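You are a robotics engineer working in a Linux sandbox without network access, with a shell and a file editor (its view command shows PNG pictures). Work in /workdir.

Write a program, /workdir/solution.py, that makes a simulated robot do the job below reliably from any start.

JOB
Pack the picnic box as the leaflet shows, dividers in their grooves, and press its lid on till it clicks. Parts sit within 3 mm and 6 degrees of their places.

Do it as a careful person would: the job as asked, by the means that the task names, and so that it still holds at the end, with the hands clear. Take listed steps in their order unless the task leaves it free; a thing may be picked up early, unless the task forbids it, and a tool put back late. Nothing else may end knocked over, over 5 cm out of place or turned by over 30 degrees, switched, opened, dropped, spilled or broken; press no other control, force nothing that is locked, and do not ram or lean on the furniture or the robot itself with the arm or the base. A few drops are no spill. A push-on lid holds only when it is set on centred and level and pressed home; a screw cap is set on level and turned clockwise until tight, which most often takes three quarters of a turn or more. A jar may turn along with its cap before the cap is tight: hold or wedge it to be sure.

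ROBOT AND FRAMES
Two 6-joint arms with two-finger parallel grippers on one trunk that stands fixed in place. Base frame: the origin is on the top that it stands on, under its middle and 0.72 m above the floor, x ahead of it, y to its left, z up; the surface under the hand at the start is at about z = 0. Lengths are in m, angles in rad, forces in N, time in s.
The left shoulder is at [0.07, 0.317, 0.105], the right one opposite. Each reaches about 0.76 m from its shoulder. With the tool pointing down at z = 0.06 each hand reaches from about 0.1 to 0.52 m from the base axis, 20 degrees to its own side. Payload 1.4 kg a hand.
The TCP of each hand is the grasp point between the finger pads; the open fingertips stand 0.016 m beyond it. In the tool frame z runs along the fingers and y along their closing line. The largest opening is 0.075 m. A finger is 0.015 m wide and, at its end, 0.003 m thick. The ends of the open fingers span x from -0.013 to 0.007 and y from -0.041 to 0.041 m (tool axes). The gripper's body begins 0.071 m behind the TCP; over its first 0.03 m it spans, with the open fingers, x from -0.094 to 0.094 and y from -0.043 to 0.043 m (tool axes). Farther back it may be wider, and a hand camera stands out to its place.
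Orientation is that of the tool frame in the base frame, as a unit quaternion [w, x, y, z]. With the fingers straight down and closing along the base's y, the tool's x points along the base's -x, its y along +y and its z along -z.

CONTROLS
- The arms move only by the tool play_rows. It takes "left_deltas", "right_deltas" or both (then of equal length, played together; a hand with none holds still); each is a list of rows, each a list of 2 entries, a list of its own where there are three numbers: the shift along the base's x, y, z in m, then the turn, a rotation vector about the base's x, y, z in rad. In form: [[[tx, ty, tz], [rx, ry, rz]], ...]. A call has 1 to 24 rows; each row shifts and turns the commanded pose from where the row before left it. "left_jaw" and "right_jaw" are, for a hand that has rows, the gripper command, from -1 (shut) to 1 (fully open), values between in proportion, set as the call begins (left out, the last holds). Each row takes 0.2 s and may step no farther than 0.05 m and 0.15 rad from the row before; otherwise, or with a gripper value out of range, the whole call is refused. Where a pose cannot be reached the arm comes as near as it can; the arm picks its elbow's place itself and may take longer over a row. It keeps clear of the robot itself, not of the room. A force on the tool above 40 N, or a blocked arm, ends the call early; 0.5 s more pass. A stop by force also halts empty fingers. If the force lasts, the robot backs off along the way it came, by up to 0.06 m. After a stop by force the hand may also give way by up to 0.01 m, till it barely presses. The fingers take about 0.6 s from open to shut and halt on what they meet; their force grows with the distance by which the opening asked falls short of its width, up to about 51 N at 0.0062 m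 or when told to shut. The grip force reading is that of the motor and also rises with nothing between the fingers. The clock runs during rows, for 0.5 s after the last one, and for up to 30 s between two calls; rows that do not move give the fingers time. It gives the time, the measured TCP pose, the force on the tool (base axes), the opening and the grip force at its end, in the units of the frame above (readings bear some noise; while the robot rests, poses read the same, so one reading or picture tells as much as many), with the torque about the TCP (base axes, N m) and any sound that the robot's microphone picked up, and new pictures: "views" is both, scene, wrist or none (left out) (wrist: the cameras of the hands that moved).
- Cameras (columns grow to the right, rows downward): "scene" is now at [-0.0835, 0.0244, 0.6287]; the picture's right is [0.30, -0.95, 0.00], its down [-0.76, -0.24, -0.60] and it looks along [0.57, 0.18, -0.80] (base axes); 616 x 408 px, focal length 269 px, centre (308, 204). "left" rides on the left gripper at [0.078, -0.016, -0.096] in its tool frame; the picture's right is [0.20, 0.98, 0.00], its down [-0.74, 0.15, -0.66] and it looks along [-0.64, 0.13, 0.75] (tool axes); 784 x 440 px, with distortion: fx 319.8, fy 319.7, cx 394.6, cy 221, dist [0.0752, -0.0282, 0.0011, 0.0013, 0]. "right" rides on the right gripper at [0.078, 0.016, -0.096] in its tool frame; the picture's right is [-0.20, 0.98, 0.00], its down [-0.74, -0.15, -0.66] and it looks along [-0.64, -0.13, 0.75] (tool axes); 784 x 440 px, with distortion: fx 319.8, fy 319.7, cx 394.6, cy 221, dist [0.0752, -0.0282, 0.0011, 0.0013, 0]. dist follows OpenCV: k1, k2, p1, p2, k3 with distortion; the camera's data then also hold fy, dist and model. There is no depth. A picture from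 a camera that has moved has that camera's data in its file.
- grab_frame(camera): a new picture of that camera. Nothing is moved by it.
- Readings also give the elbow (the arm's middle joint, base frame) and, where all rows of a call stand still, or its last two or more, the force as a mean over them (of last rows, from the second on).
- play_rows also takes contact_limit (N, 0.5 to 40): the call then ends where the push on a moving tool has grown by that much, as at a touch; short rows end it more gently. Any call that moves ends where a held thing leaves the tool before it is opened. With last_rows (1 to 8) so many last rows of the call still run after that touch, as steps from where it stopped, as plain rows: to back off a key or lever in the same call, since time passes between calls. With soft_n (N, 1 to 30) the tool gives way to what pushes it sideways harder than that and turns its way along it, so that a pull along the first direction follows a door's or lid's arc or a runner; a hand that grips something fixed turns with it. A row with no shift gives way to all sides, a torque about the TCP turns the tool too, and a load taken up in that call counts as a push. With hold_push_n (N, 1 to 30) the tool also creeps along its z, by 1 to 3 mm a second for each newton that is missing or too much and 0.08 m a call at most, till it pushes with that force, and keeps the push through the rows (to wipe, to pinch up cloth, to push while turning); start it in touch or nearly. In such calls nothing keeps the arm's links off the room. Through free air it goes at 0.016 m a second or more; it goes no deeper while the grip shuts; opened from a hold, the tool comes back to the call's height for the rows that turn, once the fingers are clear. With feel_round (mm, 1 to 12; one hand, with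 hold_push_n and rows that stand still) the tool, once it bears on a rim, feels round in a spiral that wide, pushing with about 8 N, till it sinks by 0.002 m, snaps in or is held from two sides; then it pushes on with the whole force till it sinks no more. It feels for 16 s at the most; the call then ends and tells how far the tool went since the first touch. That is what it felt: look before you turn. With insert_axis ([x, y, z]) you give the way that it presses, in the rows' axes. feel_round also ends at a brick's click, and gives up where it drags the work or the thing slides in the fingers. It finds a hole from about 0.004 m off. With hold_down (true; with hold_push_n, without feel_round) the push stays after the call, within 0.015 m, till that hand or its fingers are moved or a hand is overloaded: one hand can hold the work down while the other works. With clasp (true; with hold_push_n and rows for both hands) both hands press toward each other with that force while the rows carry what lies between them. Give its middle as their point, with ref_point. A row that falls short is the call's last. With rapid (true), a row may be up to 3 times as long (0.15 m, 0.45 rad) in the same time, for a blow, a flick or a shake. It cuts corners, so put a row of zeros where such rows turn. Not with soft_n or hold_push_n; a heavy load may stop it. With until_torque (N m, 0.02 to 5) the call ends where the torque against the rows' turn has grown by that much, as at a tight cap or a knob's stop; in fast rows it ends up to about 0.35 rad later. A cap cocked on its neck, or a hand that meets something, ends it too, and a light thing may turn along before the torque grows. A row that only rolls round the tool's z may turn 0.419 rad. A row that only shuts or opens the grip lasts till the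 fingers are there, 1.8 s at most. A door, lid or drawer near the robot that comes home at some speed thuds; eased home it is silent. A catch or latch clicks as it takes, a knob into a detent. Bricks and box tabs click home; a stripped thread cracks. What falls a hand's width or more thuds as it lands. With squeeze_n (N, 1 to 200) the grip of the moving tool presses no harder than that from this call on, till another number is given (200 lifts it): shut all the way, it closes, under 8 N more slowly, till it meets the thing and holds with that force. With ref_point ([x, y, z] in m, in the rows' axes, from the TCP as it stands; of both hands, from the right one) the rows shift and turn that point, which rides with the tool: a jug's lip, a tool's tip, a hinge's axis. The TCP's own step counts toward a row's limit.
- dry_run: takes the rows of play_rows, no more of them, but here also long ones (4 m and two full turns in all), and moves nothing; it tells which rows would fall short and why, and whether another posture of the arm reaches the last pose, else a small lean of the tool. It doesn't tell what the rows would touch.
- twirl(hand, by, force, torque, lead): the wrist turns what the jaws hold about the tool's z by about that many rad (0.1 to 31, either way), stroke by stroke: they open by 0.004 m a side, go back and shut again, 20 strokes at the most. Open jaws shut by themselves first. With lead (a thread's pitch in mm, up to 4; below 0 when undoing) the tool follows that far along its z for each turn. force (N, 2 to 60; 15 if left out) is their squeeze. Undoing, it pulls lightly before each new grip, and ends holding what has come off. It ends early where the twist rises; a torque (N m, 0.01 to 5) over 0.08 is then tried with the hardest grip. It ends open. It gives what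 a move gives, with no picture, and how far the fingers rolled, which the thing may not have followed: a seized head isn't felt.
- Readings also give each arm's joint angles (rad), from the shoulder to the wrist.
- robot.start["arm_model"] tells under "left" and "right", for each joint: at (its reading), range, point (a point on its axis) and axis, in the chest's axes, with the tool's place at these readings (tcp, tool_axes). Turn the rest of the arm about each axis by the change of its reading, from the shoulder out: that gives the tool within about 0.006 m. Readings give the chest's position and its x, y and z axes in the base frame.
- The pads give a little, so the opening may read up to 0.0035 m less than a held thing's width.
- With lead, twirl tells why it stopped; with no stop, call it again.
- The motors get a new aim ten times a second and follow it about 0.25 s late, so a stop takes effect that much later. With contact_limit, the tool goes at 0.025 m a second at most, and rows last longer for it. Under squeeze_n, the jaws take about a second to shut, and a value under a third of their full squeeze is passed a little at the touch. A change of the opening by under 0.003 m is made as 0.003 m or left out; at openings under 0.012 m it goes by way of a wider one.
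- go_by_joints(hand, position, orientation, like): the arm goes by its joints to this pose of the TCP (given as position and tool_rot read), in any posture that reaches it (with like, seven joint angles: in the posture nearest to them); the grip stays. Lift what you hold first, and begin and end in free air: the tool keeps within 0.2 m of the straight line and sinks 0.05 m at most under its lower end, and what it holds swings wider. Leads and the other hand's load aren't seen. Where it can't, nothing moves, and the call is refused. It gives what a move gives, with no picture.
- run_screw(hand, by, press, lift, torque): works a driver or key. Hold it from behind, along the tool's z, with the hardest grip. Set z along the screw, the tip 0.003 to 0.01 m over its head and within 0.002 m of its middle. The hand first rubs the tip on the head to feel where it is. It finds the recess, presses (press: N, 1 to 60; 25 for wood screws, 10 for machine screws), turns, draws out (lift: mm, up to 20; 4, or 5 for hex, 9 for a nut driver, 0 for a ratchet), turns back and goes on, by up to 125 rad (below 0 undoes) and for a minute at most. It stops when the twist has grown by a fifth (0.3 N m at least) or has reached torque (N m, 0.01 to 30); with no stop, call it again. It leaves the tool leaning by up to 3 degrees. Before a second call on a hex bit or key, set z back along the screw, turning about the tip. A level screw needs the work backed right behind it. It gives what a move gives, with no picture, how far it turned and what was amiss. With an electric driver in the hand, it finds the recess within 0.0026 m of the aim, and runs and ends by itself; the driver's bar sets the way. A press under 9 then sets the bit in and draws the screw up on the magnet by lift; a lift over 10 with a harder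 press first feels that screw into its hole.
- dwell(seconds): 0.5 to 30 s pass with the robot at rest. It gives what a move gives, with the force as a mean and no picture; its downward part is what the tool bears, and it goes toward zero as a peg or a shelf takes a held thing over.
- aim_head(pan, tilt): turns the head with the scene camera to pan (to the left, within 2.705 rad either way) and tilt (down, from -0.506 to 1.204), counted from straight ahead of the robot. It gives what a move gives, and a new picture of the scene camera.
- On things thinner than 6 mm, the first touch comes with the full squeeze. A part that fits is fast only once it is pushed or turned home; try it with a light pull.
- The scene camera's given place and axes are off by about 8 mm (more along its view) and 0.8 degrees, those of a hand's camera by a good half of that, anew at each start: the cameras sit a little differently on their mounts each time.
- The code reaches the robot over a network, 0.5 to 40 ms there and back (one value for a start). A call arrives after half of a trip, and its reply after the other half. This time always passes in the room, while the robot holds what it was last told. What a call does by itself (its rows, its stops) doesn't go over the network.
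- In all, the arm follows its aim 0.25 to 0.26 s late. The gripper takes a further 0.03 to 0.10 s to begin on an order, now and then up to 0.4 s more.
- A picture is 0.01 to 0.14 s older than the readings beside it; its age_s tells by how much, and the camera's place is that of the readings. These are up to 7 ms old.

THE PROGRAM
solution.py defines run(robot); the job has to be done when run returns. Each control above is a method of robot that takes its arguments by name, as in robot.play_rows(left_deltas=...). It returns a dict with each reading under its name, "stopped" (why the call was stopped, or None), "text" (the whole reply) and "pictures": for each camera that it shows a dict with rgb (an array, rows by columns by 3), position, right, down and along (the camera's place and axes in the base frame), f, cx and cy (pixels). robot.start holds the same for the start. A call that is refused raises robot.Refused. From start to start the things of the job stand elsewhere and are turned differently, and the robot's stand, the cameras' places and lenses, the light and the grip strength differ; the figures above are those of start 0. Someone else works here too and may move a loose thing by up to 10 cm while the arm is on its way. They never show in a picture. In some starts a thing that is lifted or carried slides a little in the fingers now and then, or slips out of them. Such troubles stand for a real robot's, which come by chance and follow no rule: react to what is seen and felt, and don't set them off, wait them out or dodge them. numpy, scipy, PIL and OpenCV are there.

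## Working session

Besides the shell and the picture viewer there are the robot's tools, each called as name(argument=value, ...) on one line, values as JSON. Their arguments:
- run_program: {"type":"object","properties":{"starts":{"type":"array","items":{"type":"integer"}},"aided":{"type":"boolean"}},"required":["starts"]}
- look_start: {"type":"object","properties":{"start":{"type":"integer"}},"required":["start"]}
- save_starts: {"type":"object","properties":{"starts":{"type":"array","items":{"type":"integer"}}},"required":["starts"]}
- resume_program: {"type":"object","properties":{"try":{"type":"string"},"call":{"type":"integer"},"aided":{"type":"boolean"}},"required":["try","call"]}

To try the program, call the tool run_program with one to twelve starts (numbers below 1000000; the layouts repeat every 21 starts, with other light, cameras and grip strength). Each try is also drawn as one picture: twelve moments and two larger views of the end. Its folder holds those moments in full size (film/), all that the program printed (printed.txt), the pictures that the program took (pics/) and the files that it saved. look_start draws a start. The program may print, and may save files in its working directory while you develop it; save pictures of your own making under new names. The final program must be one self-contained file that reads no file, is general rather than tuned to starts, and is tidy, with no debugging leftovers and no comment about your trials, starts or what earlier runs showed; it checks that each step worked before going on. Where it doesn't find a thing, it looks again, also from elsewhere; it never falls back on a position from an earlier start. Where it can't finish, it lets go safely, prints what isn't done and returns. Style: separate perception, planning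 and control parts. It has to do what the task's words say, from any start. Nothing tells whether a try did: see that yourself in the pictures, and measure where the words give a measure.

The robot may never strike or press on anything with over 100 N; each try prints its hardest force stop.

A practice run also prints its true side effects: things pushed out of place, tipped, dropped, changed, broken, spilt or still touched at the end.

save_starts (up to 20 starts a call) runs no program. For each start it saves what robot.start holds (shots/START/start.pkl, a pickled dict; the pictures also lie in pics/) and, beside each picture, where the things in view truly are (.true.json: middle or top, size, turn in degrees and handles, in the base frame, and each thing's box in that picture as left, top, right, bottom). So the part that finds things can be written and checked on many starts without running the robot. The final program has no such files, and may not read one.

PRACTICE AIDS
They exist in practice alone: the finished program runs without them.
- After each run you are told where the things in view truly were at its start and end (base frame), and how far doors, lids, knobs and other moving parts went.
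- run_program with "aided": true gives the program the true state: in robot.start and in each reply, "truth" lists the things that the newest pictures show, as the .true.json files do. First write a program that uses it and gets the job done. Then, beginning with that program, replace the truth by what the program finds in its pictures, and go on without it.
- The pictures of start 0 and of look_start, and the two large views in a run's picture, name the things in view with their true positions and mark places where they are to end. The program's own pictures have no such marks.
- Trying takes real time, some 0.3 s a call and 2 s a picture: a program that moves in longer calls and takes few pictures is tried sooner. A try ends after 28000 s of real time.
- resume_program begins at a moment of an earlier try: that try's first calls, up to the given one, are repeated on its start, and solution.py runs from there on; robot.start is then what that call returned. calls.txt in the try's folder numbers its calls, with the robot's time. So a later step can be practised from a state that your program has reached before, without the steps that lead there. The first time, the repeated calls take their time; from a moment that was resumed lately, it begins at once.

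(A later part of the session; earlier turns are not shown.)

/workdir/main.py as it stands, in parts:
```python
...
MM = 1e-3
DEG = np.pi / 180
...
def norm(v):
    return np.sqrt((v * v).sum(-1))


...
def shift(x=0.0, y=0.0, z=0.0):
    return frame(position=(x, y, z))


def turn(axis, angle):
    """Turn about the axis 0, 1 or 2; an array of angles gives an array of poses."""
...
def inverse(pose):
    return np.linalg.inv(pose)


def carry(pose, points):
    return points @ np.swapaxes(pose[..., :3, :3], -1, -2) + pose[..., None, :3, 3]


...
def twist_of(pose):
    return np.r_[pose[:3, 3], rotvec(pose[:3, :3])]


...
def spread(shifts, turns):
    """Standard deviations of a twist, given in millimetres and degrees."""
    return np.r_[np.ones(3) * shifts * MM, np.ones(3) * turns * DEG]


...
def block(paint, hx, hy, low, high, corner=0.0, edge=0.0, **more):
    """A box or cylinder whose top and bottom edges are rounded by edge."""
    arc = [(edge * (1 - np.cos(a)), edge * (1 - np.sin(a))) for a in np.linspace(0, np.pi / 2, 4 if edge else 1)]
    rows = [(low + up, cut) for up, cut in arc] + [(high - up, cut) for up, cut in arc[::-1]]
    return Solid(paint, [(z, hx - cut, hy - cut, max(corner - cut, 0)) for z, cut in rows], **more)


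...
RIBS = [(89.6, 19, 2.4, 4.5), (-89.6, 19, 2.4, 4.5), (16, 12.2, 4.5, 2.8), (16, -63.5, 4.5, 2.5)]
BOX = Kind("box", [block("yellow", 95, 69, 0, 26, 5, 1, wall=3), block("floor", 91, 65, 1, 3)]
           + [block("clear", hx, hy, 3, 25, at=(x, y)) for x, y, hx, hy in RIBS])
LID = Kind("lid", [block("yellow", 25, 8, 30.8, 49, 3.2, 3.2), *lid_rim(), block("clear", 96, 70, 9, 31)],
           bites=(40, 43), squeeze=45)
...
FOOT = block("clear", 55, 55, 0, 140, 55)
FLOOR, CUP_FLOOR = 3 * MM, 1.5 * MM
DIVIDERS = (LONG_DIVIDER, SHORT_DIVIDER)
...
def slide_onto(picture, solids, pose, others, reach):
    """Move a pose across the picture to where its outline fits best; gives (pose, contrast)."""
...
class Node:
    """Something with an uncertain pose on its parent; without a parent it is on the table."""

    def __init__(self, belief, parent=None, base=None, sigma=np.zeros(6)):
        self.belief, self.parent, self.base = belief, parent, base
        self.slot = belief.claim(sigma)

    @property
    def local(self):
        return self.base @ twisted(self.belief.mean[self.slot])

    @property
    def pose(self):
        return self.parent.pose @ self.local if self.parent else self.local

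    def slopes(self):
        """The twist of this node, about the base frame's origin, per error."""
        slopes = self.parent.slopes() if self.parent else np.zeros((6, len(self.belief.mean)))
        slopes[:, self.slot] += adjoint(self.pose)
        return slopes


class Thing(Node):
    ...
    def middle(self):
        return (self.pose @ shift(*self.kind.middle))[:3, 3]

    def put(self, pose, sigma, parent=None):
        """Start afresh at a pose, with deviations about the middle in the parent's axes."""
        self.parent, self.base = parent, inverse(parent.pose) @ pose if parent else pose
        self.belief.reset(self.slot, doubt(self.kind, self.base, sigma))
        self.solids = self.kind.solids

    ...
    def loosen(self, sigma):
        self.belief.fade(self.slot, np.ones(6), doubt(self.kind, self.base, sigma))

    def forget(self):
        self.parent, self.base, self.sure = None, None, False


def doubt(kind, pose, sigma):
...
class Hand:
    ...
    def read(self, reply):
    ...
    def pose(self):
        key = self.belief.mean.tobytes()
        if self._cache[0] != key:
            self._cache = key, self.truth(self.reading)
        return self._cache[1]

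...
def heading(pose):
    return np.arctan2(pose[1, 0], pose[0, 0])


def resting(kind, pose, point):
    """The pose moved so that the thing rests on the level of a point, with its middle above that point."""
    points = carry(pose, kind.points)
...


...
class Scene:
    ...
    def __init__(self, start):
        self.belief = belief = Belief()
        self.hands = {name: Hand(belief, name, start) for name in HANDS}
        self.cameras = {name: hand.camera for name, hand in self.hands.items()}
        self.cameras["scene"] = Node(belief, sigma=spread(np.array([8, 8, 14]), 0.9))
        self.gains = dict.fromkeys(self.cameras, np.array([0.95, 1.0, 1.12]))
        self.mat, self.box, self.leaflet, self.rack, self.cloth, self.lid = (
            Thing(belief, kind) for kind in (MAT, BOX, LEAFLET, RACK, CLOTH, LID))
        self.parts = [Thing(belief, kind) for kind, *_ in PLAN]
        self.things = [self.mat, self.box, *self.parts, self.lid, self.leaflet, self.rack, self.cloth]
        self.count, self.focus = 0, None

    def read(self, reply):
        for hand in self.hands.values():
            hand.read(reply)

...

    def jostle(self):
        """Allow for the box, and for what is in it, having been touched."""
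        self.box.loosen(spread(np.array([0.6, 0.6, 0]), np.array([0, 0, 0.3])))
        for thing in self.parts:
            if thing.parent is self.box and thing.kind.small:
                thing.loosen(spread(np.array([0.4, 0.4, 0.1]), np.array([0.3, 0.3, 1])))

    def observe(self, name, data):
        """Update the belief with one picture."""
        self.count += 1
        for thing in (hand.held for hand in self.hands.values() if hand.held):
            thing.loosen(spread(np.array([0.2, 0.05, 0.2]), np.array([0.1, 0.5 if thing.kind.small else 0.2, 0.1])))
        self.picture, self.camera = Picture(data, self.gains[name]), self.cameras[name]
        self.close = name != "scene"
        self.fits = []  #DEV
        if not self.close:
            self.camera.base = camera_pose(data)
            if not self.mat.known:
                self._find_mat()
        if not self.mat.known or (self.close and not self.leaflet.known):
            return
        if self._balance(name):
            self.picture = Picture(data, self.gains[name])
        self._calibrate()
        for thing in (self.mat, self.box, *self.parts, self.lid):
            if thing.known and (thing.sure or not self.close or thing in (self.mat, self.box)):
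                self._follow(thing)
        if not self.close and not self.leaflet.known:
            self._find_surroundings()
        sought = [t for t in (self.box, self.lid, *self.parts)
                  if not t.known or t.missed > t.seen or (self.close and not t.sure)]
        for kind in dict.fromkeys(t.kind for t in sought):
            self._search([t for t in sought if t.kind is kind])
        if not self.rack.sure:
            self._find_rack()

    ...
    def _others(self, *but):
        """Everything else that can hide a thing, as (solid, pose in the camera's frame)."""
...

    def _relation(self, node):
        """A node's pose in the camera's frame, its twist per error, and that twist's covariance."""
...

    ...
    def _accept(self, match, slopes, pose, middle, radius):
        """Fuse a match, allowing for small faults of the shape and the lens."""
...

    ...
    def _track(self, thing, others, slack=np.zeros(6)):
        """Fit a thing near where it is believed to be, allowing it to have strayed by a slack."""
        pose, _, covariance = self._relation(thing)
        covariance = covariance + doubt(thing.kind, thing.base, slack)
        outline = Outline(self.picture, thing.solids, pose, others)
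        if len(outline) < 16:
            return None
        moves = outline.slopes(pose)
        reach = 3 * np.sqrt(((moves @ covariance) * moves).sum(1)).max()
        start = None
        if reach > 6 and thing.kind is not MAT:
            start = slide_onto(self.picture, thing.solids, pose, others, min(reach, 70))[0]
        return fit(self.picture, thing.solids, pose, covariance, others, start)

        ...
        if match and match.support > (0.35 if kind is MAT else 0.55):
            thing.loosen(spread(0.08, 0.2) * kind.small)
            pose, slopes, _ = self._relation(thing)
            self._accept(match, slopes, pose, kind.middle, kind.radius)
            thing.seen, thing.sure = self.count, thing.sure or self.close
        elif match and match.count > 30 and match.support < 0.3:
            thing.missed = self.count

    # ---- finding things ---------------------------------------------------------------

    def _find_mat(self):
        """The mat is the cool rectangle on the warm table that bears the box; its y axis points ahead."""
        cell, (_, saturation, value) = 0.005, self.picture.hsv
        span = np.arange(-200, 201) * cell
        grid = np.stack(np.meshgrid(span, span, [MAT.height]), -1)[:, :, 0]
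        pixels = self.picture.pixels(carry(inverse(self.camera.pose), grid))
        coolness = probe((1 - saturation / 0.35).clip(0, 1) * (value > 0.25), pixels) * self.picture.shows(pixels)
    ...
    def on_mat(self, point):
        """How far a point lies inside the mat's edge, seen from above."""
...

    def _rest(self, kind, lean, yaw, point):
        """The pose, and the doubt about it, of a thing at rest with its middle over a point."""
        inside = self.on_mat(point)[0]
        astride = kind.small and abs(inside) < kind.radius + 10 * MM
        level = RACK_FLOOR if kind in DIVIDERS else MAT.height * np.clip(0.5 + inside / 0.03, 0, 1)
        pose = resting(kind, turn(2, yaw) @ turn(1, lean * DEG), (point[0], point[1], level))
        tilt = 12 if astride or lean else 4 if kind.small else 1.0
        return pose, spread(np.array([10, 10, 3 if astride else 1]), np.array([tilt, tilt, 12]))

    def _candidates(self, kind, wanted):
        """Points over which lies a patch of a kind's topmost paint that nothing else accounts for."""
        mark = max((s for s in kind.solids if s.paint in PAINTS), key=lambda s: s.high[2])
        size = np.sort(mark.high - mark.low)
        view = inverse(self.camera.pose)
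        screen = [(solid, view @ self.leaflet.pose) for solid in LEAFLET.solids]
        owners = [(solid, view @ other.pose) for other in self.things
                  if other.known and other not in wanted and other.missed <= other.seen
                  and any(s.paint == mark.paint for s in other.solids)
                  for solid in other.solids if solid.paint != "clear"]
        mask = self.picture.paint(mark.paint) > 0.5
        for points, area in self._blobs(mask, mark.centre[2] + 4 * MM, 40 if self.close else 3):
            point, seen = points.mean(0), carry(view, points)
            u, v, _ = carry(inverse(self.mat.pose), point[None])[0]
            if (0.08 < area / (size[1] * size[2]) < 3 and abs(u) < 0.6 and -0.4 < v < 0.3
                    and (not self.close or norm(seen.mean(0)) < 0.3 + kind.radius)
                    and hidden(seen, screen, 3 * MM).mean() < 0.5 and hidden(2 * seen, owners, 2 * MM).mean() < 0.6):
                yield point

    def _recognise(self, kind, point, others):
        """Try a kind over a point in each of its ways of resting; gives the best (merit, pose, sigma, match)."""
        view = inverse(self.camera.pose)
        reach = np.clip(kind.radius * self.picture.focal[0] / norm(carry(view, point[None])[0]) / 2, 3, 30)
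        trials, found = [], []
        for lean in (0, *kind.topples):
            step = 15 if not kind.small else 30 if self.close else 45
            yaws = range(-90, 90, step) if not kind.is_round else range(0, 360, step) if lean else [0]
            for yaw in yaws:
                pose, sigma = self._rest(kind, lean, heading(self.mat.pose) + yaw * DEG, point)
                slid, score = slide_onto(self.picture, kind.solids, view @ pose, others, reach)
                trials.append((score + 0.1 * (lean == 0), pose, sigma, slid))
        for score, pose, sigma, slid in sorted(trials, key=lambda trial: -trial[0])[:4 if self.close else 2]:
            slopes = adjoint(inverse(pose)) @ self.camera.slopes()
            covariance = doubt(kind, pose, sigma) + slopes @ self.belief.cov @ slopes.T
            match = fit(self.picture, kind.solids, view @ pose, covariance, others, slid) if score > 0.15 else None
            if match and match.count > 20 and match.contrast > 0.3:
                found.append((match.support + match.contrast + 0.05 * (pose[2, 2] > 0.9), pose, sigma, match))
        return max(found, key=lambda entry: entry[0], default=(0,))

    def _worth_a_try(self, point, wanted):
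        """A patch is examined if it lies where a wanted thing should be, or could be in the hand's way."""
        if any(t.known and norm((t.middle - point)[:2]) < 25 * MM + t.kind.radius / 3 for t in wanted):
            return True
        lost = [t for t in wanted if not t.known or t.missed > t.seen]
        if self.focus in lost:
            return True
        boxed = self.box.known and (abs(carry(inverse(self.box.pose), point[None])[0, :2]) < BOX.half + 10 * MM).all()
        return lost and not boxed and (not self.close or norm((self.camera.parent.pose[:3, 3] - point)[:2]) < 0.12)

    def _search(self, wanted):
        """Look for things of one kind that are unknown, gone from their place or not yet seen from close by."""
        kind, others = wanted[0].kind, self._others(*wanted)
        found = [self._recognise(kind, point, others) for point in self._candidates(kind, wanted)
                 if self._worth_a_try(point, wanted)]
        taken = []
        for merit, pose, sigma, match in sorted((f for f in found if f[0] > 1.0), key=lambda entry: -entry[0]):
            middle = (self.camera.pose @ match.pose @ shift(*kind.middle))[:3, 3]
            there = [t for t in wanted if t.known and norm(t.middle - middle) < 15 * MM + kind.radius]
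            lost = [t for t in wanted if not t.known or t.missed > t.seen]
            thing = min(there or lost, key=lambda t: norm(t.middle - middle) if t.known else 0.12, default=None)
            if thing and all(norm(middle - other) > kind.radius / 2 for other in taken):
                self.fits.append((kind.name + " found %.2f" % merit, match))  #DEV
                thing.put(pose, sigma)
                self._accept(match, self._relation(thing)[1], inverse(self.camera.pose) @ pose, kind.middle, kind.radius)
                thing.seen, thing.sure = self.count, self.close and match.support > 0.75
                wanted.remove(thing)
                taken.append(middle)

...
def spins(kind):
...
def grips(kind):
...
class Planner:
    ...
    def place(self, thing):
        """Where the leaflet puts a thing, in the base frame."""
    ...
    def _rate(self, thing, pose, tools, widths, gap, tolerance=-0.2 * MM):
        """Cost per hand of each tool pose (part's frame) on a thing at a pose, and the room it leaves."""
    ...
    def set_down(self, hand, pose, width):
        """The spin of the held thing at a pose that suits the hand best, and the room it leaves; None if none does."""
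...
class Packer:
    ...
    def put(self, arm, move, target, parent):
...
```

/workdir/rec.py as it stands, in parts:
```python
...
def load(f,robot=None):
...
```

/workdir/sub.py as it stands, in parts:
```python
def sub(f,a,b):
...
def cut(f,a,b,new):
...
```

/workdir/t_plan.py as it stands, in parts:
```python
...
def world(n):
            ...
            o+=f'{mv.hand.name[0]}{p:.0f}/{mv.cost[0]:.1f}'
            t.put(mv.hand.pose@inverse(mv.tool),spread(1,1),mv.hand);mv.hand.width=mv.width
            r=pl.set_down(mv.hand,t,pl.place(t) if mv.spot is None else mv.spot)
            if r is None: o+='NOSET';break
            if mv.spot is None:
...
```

View /workdir/v/a.png

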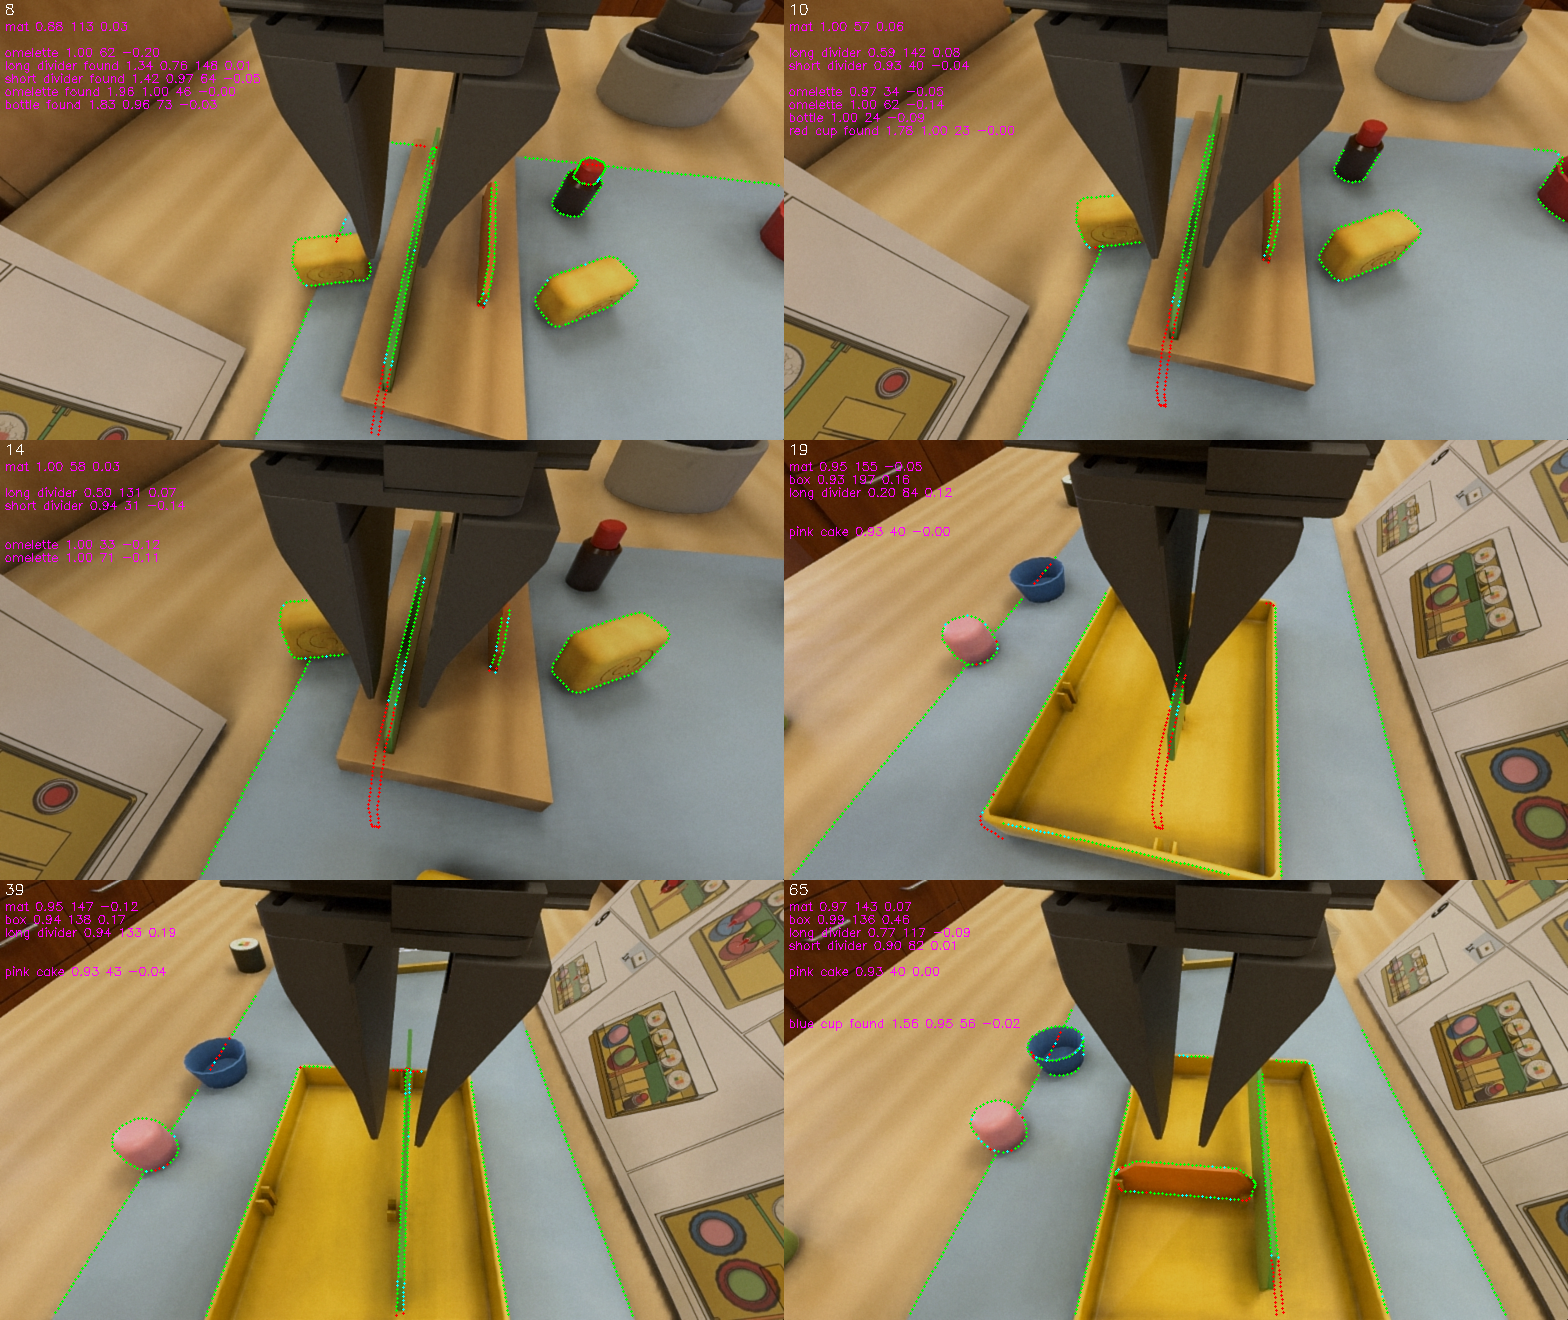

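```bash
cd /workdir; cat > /tmp/a.py <<'E'
import rec,glob
from main import *
pk=rec.load(glob.glob('runs/011_*/snap/cp0065.pkl')[0]);sc=pk.scene;pl=pk.planner
for t in sc.things:
    print(t.kind.name,t.known and (t.middle*1e3).round(0),t.sure,t.seen,t.missed)
t=sc.parts[2];kind=t.kind;options=grips(kind)
tools = spins(kind) @ np.array([grip.tool for grip in options])[:, None]
widths = np.array([[grip.width] for grip in options])
c,r=pl._rate(t,t.pose,tools,widths,3.5*MM);print(c.min(),r.max())
c,r=pl._rate(t,pl.place(t),tools,widths,1.5*MM);print(c.min(),r.max())
print(twist_of(inverse(pl.place(sc.parts[0]))@sc.parts[0].pose@turn(2,np.pi))*1e3)
E
PYTHONPATH=. python3 /tmp/a.py
python3 - <<'E'
import re
s=open('/workdir/t_plan.py').read()
s=s.replace("""t.put(mv.hand.pose@inverse(mv.tool),spread(1,1),mv.hand);mv.hand.width=mv.width
            r=pl.set_down(mv.hand,t,pl.place(t) if mv.spot is None else mv.spot)
            if r is None: o+='NOSET';break""","""t.put(mv.hand.pose@inverse(mv.tool),spread(1,1),mv.hand);mv.hand.width=mv.width;mv.hand.held=t
            tg=pl.place(t) if mv.spot is None else mv.spot;r=pl.set_down(mv.hand,tg,mv.width);mv.hand.held=None
            if r is None: o+='NOSET';break
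            r=tg@r[0],r[1]""")
open('/workdir/t_plan.py','w').write(s)
E
(python3 t_plan.py 0 1 2 3 4 5 6 7 8 9 10 > /tmp/p1 & python3 t_plan.py 11 12 13 14 15 16 17 18 19 20 >/tmp/p2; wait); cat /tmp/p1 /tmp/p2 | sed 's/\[fin[^]]*room/[/g'
```

```text
0 2s  LD:l0/0.2[10.0] SD:l0/0.1[10.0] R:l-40/1.3[2.7] R:l-40/2.5[0.6] R:l-40/2.5[0.6] R:l0/1.3[1.9] BC:l-10/0.1[7.6] RC:l-10/0.1[7.6] PC:l-10/1.3[1.5] GC:l-10/1.3[1.5] O:l-20/0.3[3.9] O:r44/5.3>l-10/0.1[5.0] B:l-10/0.2[3.5] L:NONE
1 2s  LD:l0/0.2[10.0] SD:l0/0.1[10.0] R:l-40/1.3[2.7] R:l-40/2.6[0.6] R:l0/1.3[1.9] R:l0/1.3[1.9] BC:l-10/0.1[7.6] RC:l-10/0.1[7.6] PC:l-10/1.3[1.5] GC:? O:l-20/0.3[3.9] O:l-10/0.2[7.1] B:l-10/0.3[3.5] L:l-47/4.7>l-20/0.8[4.6]
2 3s  LD:l0/0.2[10.0] SD:l0/0.1[10.0] R:l-30/0.6[3.3] R:l-40/2.5[0.6] R:l-20/1.7[0.9] R:l0/1.4[1.9] BC:l-10/0.1[7.6] RC:l-10/0.1[7.6] PC:l15/1.7[2.2] GC:l-10/1.2[1.5] O:l-20/0.3[3.9] O:l-10/0.1[5.0] B:l-10/0.2[3.5] L:l-47/4.7>l-20/0.8[4.6]
3 4s  LD:l0/0.2[10.0] SD:l0/0.1[10.0] R:l-54/3.6>l-20/0.3[3.6] R:l-40/2.5[0.6] R:l0/1.3[1.9] R:l0/1.3[1.9] BC:l-10/0.1[7.6] RC:l-10/0.1[7.6] PC:l-10/1.3[1.5] GC:l-10/1.3[1.5] O:l-20/0.5[5.3] O:NONE B:l-10/0.3[3.5] L:l-47/5.1>l-20/0.8[4.6]
4 4s  LD:l0/0.2[10.0] SD:l0/0.1[10.0] R:l-30/0.6[3.3] R:l-54/4.5>l0/1.3[1.9] R:l-40/2.5[0.6] R:l0/1.3[1.9] BC:l-10/0.1[7.6] RC:l-10/0.1[7.6] PC:l0/1.5[1.4] GC:l-10/1.3[1.5] O:l-20/0.2[3.9] O:l-10/0.3[5.0] B:l44/5.0>l-10/0.2[3.5] L:NONE
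5 2s  LD:r0/0.2[10.0] SD:r0/0.2[10.0] R:l-20/0.4[3.6] R:r-40/2.5[0.6] R:r-40/2.5[0.6] R:r0/1.3[1.9] BC:r-10/0.1[7.6] RC:r-10/0.1[7.6] PC:r-10/1.3[1.5] GC:r-10/1.3[1.5] O:r-20/0.2[3.9] O:r-10/0.1[5.0] B:r-10/0.3[3.5] L:l0/2.7>r-20/0.8[4.6]
6 3s  LD:l0/0.2[10.0] SD:l0/0.1[10.0] R:l-30/0.6[3.3] R:l-54/4.6>l0/1.3[1.9] R:l-40/2.5[0.6] R:l0/1.4[1.9] BC:l-10/0.1[7.6] RC:l-10/0.1[7.6] PC:l-10/1.2[1.5] GC:l-10/1.2[1.5] O:l-20/0.3[3.9] O:l-10/0.3[5.0] B:l-10/0.2[3.5] L:l-47/4.7>l-20/0.8[4.6]
7 2s  LD:l0/0.2[10.0] SD:l0/0.1[10.0] R:l-30/0.6[3.3] R:l-47/4.0>l0/1.3[1.9] R:l-20/1.7[0.9] R:l-20/1.7[0.9] BC:l-10/0.1[7.6] RC:l-10/0.1[7.6] PC:l-10/1.2[1.5] GC:l-10/1.3[1.5] O:l-20/0.3[3.9] O:l-10/0.5[8.9] B:l-10/0.2[3.5] L:NONE
8 4s  LD:l0/0.2[10.0] SD:l0/0.1[10.0] R:l-54/3.6>l-20/0.3[3.6] R:l-54/4.5>l0/1.3[1.9] R:l-20/1.7[0.9] R:l0/1.3[1.9] BC:l-10/0.1[7.6] RC:l-10/0.1[7.6] PC:l-10/1.3[1.5] GC:? O:l-20/0.7[6.7] O:l-20/0.1[7.4] B:l-10/0.2[3.5] L:NONE
9 4s  LD:l0/0.2[10.0] SD:l0/0.1[10.0] R:l-47/3.0>l-20/0.3[3.6] R:l-40/2.5[0.6] R:l0/1.3[1.9] R:l-20/1.7[0.9] BC:l-10/0.1[7.6] RC:l-10/0.1[7.6] PC:r-54/4.6>l-10/1.2[1.5] GC:l-10/1.2[1.5] O:l-20/0.3[3.9] O:l-20/0.3[7.4] B:l-54/5.8>l-10/0.2[3.5] L:NONE
10 2s  LD:r0/0.2[10.0] SD:r0/0.2[10.0] R:l-20/0.4[3.6] R:l-40/2.5[0.6] R:r-40/2.5[0.6] R:r-20/1.7[0.9] BC:r-10/0.1[7.6] RC:r-10/0.1[7.6] PC:r-10/1.3[1.5] GC:r-10/1.2[1.5] O:r-20/0.3[3.9] O:r-10/0.1[5.0] B:r-10/0.3[3.5] L:l0/2.7>r-20/0.8[4.6]
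11 3s  LD:l0/0.2[10.0] SD:l0/0.1[10.0] R:l-54/3.6>l-20/0.3[3.6] R:l-40/2.5[0.6] R:l-40/2.5[0.6] R:l0/1.3[1.9] BC:l-10/0.1[7.6] RC:l-10/0.1[7.6] PC:l15/1.7[2.2] GC:l-10/1.3[1.5] O:l-20/0.3[3.9] O:l-10/0.1[5.0] B:l-10/0.3[3.5] L:l-54/5.8>l-20/0.8[4.6]
12 3s  LD:l0/0.2[10.0] SD:l0/0.1[10.0] R:l-54/3.7>l-20/0.3[3.6] R:l-40/2.5[0.6] R:l-20/1.8[0.9] R:l0/1.4[1.9] BC:l-10/0.1[7.6] RC:l-10/0.1[7.6] PC:l-10/1.4[1.5] GC:l-10/1.2[1.5] O:l-20/0.3[3.9] O:l-10/0.1[5.0] B:l-10/0.3[3.5] L:l-54/9.1>l-20/0.8[4.6]
13 3s  LD:l0/0.2[10.0] SD:l0/0.1[10.0] R:l-30/0.6[3.3] R:l-40/2.5[0.6] R:l-40/2.5[0.6] R:l0/1.3[1.9] BC:l-20/0.2[6.6] RC:l-10/0.1[7.6] PC:l-10/1.3[1.5] GC:l-54/5.1>l-10/1.2[1.5] O:l-20/0.5[3.9] O:l-20/0.2[7.4] B:l-10/0.2[3.5] L:l-47/4.7>l-20/0.8[4.6]
14 3s  LD:l0/0.2[10.0] SD:l0/0.1[10.0] R:l-54/3.5>l-20/0.3[3.6] R:l-40/2.5[0.6] R:l0/1.3[1.9] R:? BC:l-10/0.1[7.6] RC:l-10/0.1[7.6] PC:l-10/1.3[1.5] GC:l-10/1.3[1.5] O:l-10/0.8[3.3] O:l-10/0.1[5.0] B:l-10/0.2[3.5] L:l-47/4.7>l-20/0.8[4.6]
15 2s  LD:l0/0.2[10.0] SD:l0/0.1[10.0] R:NONE R:l-40/2.5[0.6] R:l-40/2.5[0.6] R:l0/1.3[1.9] BC:l-10/0.1[7.6] RC:l-10/0.1[7.6] PC:l-10/1.2[1.5] GC:l15/1.8[2.2] O:l-20/0.3[3.9] O:l-10/0.1[5.0] B:l-10/0.3[3.5] L:l-47/4.7>l-20/0.8[4.6]
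16 3s  LD:l0/0.2[10.0] SD:l0/0.1[10.0] R:l-30/0.6[3.3] R:l-54/4.7>l0/1.3[1.9] R:l-40/2.5[0.6] R:l0/1.4[1.9] BC:l-10/0.1[7.6] RC:l-10/0.1[7.6] PC:l-10/1.2[1.5] GC:l-10/1.3[1.5] O:r-54/3.4>l-20/0.3[3.9] O:l-10/0.1[5.0] B:l-10/0.2[3.5] L:l-54/8.5>l-20/0.8[4.6]
17 2s  LD:r0/0.2[10.0] SD:r0/0.2[10.0] R:l-20/0.4[3.6] R:r-20/2.2[0.9] R:r-20/1.7[0.9] R:? BC:r-10/0.1[7.6] RC:r-10/0.1[7.6] PC:r15/1.7[2.2] GC:r-10/1.2[1.5] O:r-20/0.3[3.9] O:r-10/0.1[5.0] B:r-10/0.2[3.5] L:l0/2.7>r-20/0.8[4.6]
18 2s  LD:l0/0.2[10.0] SD:l0/0.1[10.0] R:NONE R:l-40/2.5[0.6] R:l-40/2.5[0.6] R:l0/1.4[1.9] BC:l-10/0.1[7.6] RC:l-10/0.1[7.6] PC:l-10/1.3[1.5] GC:l-10/1.2[1.5] O:l-20/0.3[3.9] O:l-10/0.2[5.0] B:l-10/0.2[3.5] L:l-47/4.7>l-20/0.8[4.6]
19 3s  LD:l0/0.2[10.0] SD:l0/0.1[10.0] R:l-54/4.1>l-20/0.3[3.6] R:l-20/2.0[0.9] R:l-20/2.3[0.9] R:l0/1.3[1.9] BC:l-10/0.1[7.6] RC:r-40/2.5>l-10/0.1[7.6] PC:l-10/1.2[1.5] GC:l0/1.7[1.4] O:l-20/0.2[3.9] O:l-10/0.1[5.0] B:l-10/0.2[3.5] L:NONE
20 2s  LD:l0/0.2[10.0] SD:l0/0.1[10.0] R:NONE R:l-40/2.5[0.6] R:l-20/1.8[0.9] R:l0/1.3[1.9] BC:l-10/0.1[7.6] RC:l-10/0.1[7.6] PC:l-10/1.3[1.5] GC:l-10/1.2[1.5] O:l-20/0.3[3.9] O:l-20/0.2[5.3] B:l-10/0.2[3.5] L:l-47/4.7>l-20/0.8[4.6]Traceback (most recent call last):
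  File "/tmp/a.py", line 1, in <module>
    import rec,glob
  File "/workdir/rec.py", line 3, in <module>
    import main as M,cv2
  File "/workdir/main.py", line 10, in <module>
    import cv2
ModuleNotFoundError: No module named 'cv2'
```

```bash
cd /workdir; cp /tmp/a.py a.py; python3 a.py; cat > b.py <<'E'
import sys;sys.argv=['x','99999']
src=open('t_plan.py').read().split('for n in [int')[0];exec(src)
for n in range(21):
    sc=world(n);b=sc.hands['left'].linkage.base;b2=sc.hands['right'].linkage.base
    o=''
    for t in sc.parts+[sc.lid]:
        if t.known:
            d=min(norm((t.middle-b)[:2]),norm((t.middle-b2)[:2]))
            if d>.62 or t.kind is LID or t.pose[2,2]<.5:
                m=carry(inverse(sc.mat.pose),t.middle[None])[0]*1e3
                o+=f' {t.kind.name} d={d:.3f} mat({m[0]:.0f},{m[1]:.0f},{m[2]:.0f}) yaw{(heading(t.pose)-heading(sc.mat.pose))/DEG%360:.0f} az{np.arctan2(*(t.middle-b)[1::-1])/DEG:.0f}|'
    print(n,o)
print(b,b2)
E
python3 b.py
```

```text
mat [432. 289.   3.] True 28 -1
box [390. 233.  19.] True 28 -1
long divider [402. 217.  36.] True 28 15
short divider [362. 240.  27.] True 28 -1
roll [551. 556.  24.] False 1 -1
roll [475. 591.  16.] False 1 -1
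roll [494. 460.  24.] False 1 -1
roll [571. 704.  15.] False 1 -1
blue cup [364. 411.  17.] True 28 -1
red cup [ 99. 142.  18.] True 19 -1
pink cake [294. 360.  22.] True 28 -1
green cake [155. 369.  15.] False 1 -1
omelette [346.   3.  20.] True 21 -1
omelette [243.  94.  20.] True 27 -1
bottle [183.  44.  26.] True 21 -1
lid [682. 475.  30.] False 1 -1
leaflet [619. 113. 129.] False -1 -1
rack [286.  36.  12.] True -1 -1
cloth [813. 730.  22.] False -1 -1
1000.0 -1.0
0.09730810005402485 0.005081182155591224
[  0.3   1.1  10.6  24.8 142.4  -1.8]
0  omelette d=0.295 mat(425,25,10) yaw353 az-74| lid d=0.693 mat(-337,73,31) yaw81 az15|
1  roll d=0.625 mat(-333,-90,21) yaw224 az28| roll d=0.625 mat(-356,-206,15) yaw243 az39| lid d=0.616 mat(-270,35,31) yaw0 az15|
2  lid d=0.616 mat(-270,35,31) yaw0 az15|
3  roll d=0.690 mat(-416,-156,18) yaw66 az36| omelette d=0.320 mat(370,177,10) yaw265 az-58| lid d=0.643 mat(-278,74,31) yaw173 az13|
4  roll d=0.671 mat(-395,-149,21) yaw192 az35| bottle d=0.297 mat(428,13,10) yaw265 az-75| lid d=0.671 mat(-322,54,31) yaw279 az16|
5  lid d=0.330 mat(-270,35,31) yaw0 az-10|
6  roll d=0.673 mat(-406,-221,15) yaw260 az41| lid d=0.616 mat(-270,35,31) yaw0 az15|
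7  roll d=0.653 mat(-383,-195,15) yaw192 az38| lid d=0.650 mat(-304,44,31) yaw102 az16|
8  roll d=0.681 mat(-395,-104,21) yaw175 az31| roll d=0.672 mat(-398,-163,18) yaw82 az36| lid d=0.687 mat(-336,64,31) yaw177 az16|
9  roll d=0.653 mat(-370,-117,21) yaw146 az31| pink cake d=0.245 mat(429,-86,14) yaw97 az-87| bottle d=0.334 mat(356,175,10) yaw1 az-57| lid d=0.669 mat(-310,74,31) yaw184 az14|
10  lid d=0.330 mat(-270,35,31) yaw0 az-10|
11  roll d=0.682 mat(-395,-98,21) yaw26 az30| lid d=0.637 mat(-279,62,31) yaw12 az14|
12  roll d=0.682 mat(-397,-106,21) yaw77 az31| lid d=0.673 mat(-313,75,31) yaw266 az14|
13  green cake d=0.086 mat(255,-184,14) yaw178 az-38| lid d=0.616 mat(-270,35,31) yaw0 az15|
14  roll d=0.671 mat(-385,-100,21) yaw53 az30| lid d=0.616 mat(-270,35,31) yaw0 az15|
15  roll d=0.698 mat(-411,-94,19) yaw300 az30| lid d=0.616 mat(-270,35,31) yaw0 az15|
16  roll d=0.683 mat(-397,-103,21) yaw49 az31| omelette d=0.398 mat(292,177,10) yaw76 az-48| lid d=0.649 mat(-301,47,31) yaw270 az16|
17  lid d=0.330 mat(-270,35,31) yaw0 az-10|
18  roll d=0.703 mat(-414,-86,18) yaw346 az30| lid d=0.616 mat(-270,35,31) yaw0 az15|
19  roll d=0.695 mat(-409,-101,19) yaw260 az31| lid d=0.707 mat(-351,78,30) yaw277 az16|
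20  roll d=0.737 mat(-421,-1,15) yaw183 az24| lid d=0.616 mat(-270,35,31) yaw0 az15|
[0.06 0.3  0.  ] [ 0.06 -0.3   0.  ]
```

```bash
cd /workdir; cat sub.py; cat build.py; cat t_scene.py | head -40
```

```text
def sub(f,a,b):
    import glob
    f=glob.glob('/workdir/src/'+f+'*')[0];s=open(f).read();assert s.count(a)==1,(f,s.count(a),a);open(f,'w').write(s.replace(a,b))
def cut(f,a,b,new):
    import glob
    f=glob.glob('/workdir/src/'+f+'*')[0];s=open(f).read();assert s.count(a)==1,(f,s.count(a),a);i=s.index(a);j=s.index(b,i+1) if b else len(s);open(f,'w').write(s[:i]+new+s[j:])
import glob,sys
src=''.join(open(f).read() for f in sorted(glob.glob('/workdir/src/*.py')))
open('/workdir/main.py','w').write(src)
if len(sys.argv)>1:
    open(sys.argv[1],'w').write(''.join(l for l in src.splitlines(True) if '#DEV' not in l).rstrip()+'\n')
from main import *
import pickle,glob,time,json,sys
from mont import mont
from viz import draw
np.set_printoptions(linewidth=200,suppress=True,precision=1)
ims=[];lab=[]
NAME={'roll':'seaweed rice roll','blue cup':'fluted cup','red cup':'fluted cup','pink cake':'rice cake','green cake':'rice cake','omelette':'omelette slice','bottle':'sauce bottle','lid':'snap lid'}
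for d in (['shots/'+a for a in sys.argv[1:]] or sorted(glob.glob('shots/*'),key=lambda s:int(s[6:]))):
    st=pickle.load(open(d+'/start.pkl','rb'));sc=Scene(st);t=time.time();sc.observe('scene',st['pictures']['scene']);t=time.time()-t
    tr=[th for th in json.load(open(d+'/pics/000_scene.true.json'))['things'] if 'size' in th];o='';errs=[]
    straight=st['left_position'][0]>.3
    tr+=[dict(name='box',centre=[.36,-.102,.019] if straight else [.394,.239,.019],yaw=-90 if straight else -135),dict(name='mat',centre=[.35,-.03,.003] if straight else [.438,.297,.003],yaw=-90 if straight else -135)]
    if sc.mat.known:
        X=shift(*tr[-1]['centre'][:2])@turn(2,tr[-1]['yaw']*DEG)@inverse(sc.mat.pose);o+=' (%.0f)'%(norm(X[:3,:3]@sc.mat.middle+X[:3,3]-sc.mat.middle)*1e3)
    for th in [sc.mat,sc.box,*sc.parts,sc.lid]:
        c=[x for x in tr if x['name']==NAME.get(th.kind.name,th.kind.name)]
        if not th.known: o+=f' -{th.kind.name}';continue
        if not c: o+=f' ?{th.kind.name}';continue
        mid=carry(X,th.middle[None])[0];x=min(c,key=lambda x:norm(np.array(x['centre'])-mid));e=norm(np.array(x['centre'])-mid)*1e3;errs.append(e)
        dy=(heading(th.pose)/DEG-x['yaw']+90)%180-90 if th.kind.radius>.035 else 0
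        if e>10 or abs(dy)>6: o+=f' !{th.kind.name}({e:.0f},{dy:.0f})'
        else: tr.remove(x)
    print(d[6:],f'{t:.1f}s err {np.median(errs or [0]):.1f}',o,'| left:',[x['name'][-5:] for x in tr if 'box' in x and x['name'] in NAME.values()]);ims.append(draw(sc,1.5));lab.append(d)
mont(ims[:4],'v/a.png',2,1,labels=lab)
```

```bash
cd /workdir; cat > e.py <<'E'
from sub import *
sub('b','block("floor", 91, 65, 1, 3)]','block("floor", 91, 65, 1, 4)]')
sub('b','FLOOR, CUP_FLOOR = 3 * MM','FLOOR, CUP_FLOOR = 4 * MM')
sub('d','''    @property
    def middle(self):
        return (self.pose @ shift(*self.kind.middle))[:3, 3]
''','''    @property
    def lost(self):
        return not self.known or self.missed > self.seen

    @property
    def middle(self):
        return (self.pose @ shift(*self.kind.middle))[:3, 3]
''')
sub('d','''
    def forget(self):
        self.parent, self.base, self.sure = None, None, False
''','')
sub('d','''        self.count, self.focus = 0, None
''','''        self.count, self.focus = 0, None
        self.phantoms = []      # (kind, point) that a close look did not bear out
''')
sub('d','''    def jostle(self):''','''    def lose(self, thing):
        """Note that a thing is no longer where it was believed to be."""
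        if isinstance(thing.parent, Hand):
            thing.parent.held = None
            thing.put(resting(thing.kind, thing.pose, thing.middle * (1, 1, 0)), spread(20, 20))
        thing.sure, thing.seen, thing.missed = False, -1, self.count

    def refute(self, thing):
        """Note that what was taken for a thing from afar is something else."""
        self.phantoms.append((thing.kind, thing.middle))
        self.lose(thing)
        if thing is not self.box:
            thing.parent = thing.base = None

    def shows(self, thing):
        """Whether the last picture showed a thing where it is now believed to be."""
        return thing.seen == self.count

    def jostle(self):''')
sub('d','''        sought = [t for t in (self.box, self.lid, *self.parts)
                  if not t.known or t.missed > t.seen or (self.close and not t.sure)]
''','''        sought = [t for t in (self.box, self.lid, *self.parts)
                  if (t.lost or (self.close and not t.sure)) and not isinstance(t.parent, Hand)]
''')
sub('d','''            if thing.known and (thing.sure or not self.close or thing in (self.mat, self.box)):
''','''            if thing.known and (thing.sure or (not thing.lost and (not self.close or thing in (self.mat, self.box)))):
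''')
cut('d','        start = None\n        if reach > 6','    # ---- finding things','''        starts = [None]
        if reach > 6 and thing.kind is not MAT:
            starts = [slide_onto(self.picture, thing.solids, pose, others, min(reach, 70))[0]]
        if thing.kind in DIVIDERS and slack.any():
            starts += [pose @ shift(k * slack[0]) for k in (-2, -1, 1, 2)]
        matches = (fit(self.picture, thing.solids, pose, covariance, others, start) for start in starts)
        return max(filter(None, matches), key=lambda match: match.support, default=None)

    def _slacks(self, thing):
        """How far a thing may have strayed unnoticed: a little or, if it is at stake now, a lot."""
        if thing is self.box:
            return [spread(np.array([k, k, 0.3]), np.array([0.3, 0.3, 1.5 + k / 4])) for k in (3, 22)]
        return [spread(3, 6), spread(9, 14)][:(thing is not self.mat) + (thing is self.focus)]

    def _follow(self, thing):
        kind = thing.kind
        distance = norm(thing.middle - self.camera.pose[:3, 3])
        if (thing.sure and not self.close) or (self.close and distance > 0.26 + 2 * kind.radius):
            return
        others, strayed = self._others(thing), np.zeros(6)
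        match = self._track(thing, others)
        for slack in self._slacks(thing):
            if match and match.support < 0.75 and match.count > 24 and self.close:
                wider = self._track(thing, others, slack)
                if wider and wider.support > max(0.65, match.support + 0.15) and wider.count > 0.6 * match.count:
                    match, strayed = wider, slack
                    self.fits.append(("WIDE", None))  #DEV
        self.fits.append((kind.name, match))  #DEV
        if match and match.support > (0.35 if kind is MAT else 0.55):
            thing.loosen(strayed + spread(0.08, 0.2) * kind.small)
            pose, slopes, _ = self._relation(thing)
            self._accept(match, slopes, pose, kind.middle, kind.radius)
            thing.seen, thing.sure = self.count, thing.sure or self.close
        elif match and match.count > 30 and match.support < 0.3:
            thing.missed = self.count

''')
cut('d','    def _rest(self, kind','    def _candidates','''    def in_box(self, point):
        return self.box.known and (abs(carry(inverse(self.box.pose), point[None])[0, :2]) < BOX.half).all()

    def _rest(self, kind, lean, yaw, point):
        """The pose, and the doubt about it, of a thing at rest with its middle over a point."""
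        inside, boxed = self.on_mat(point)[0], kind is not BOX and self.in_box(point)
        astride = kind.small and abs(inside) < kind.radius + 10 * MM
        level = RACK_FLOOR if kind in DIVIDERS else MAT.height * np.clip(0.5 + inside / 0.03, 0, 1)
        level += boxed * (BOX.height - 4 * MM if kind is LID else FLOOR)
        pose = resting(kind, turn(2, yaw) @ turn(1, lean * DEG), (point[0], point[1], level))
        tilt = 12 if astride or lean or boxed else 4 if kind.small else 1.0
        return pose, spread(np.array([10, 10, 10 if boxed else 3 if astride else 1]), np.array([tilt, tilt, 12]))

''')
sub('d','''                  if other.known and other not in wanted and other.missed <= other.seen
                  and any(s.paint == mark.paint for s in other.solids)
''','''                  if not other.lost and other not in wanted and any(s.paint == mark.paint for s in other.solids)
''')
sub('d','''        for score, pose, sigma, slid in sorted(trials, key=lambda trial: -trial[0])[:4 if self.close else 2]:
''','''        for score, pose, sigma, slid in sorted(trials, key=lambda trial: -trial[0])[:4 if self.close else 2]:
            if kind in DIVIDERS and self.close and abs(slid[:3, 1] @ slid[:3, 3]) < 0.25 * norm(slid[:3, 3]):
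                break   # seen end on, its ends are too easily mistaken
''')
cut('d','        if any(t.known and norm((t.middle - point)[:2]) < 25','    def _search','''        if not self.close and any(kind is wanted[0].kind and norm((p - point)[:2]) < 0.03 for kind, p in self.phantoms):
            return False
        if any(t.known and norm((t.middle - point)[:2]) < 25 * MM + t.kind.radius / 3 for t in wanted):
            return True
        lost = [t for t in wanted if t.lost]
        if self.focus in lost or self.box in lost:
            return True
        handy = not self.close or norm((self.camera.parent.pose[:3, 3] - point)[:2]) < 0.12
        return bool(lost) and handy and not self.in_box(point)

''')
sub('d','''            lost = [t for t in wanted if not t.known or t.missed > t.seen]
            thing = min(there or lost,''','''            lost = [t for t in wanted if t.lost]
            thing = min(there or lost,''')
sub('d','''                thing.put(pose, sigma)
''','''                thing.put(pose, sigma, self.box if kind is not BOX and self.in_box(middle) else None)
''')
sub('d','''                thing.seen, thing.sure = self.count, self.close and match.support > 0.75
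''','''                thing.seen, thing.missed, thing.sure = self.count, -1, self.close and match.support > 0.75
''')
E
python3 e.py
```

```text
(no output)
```

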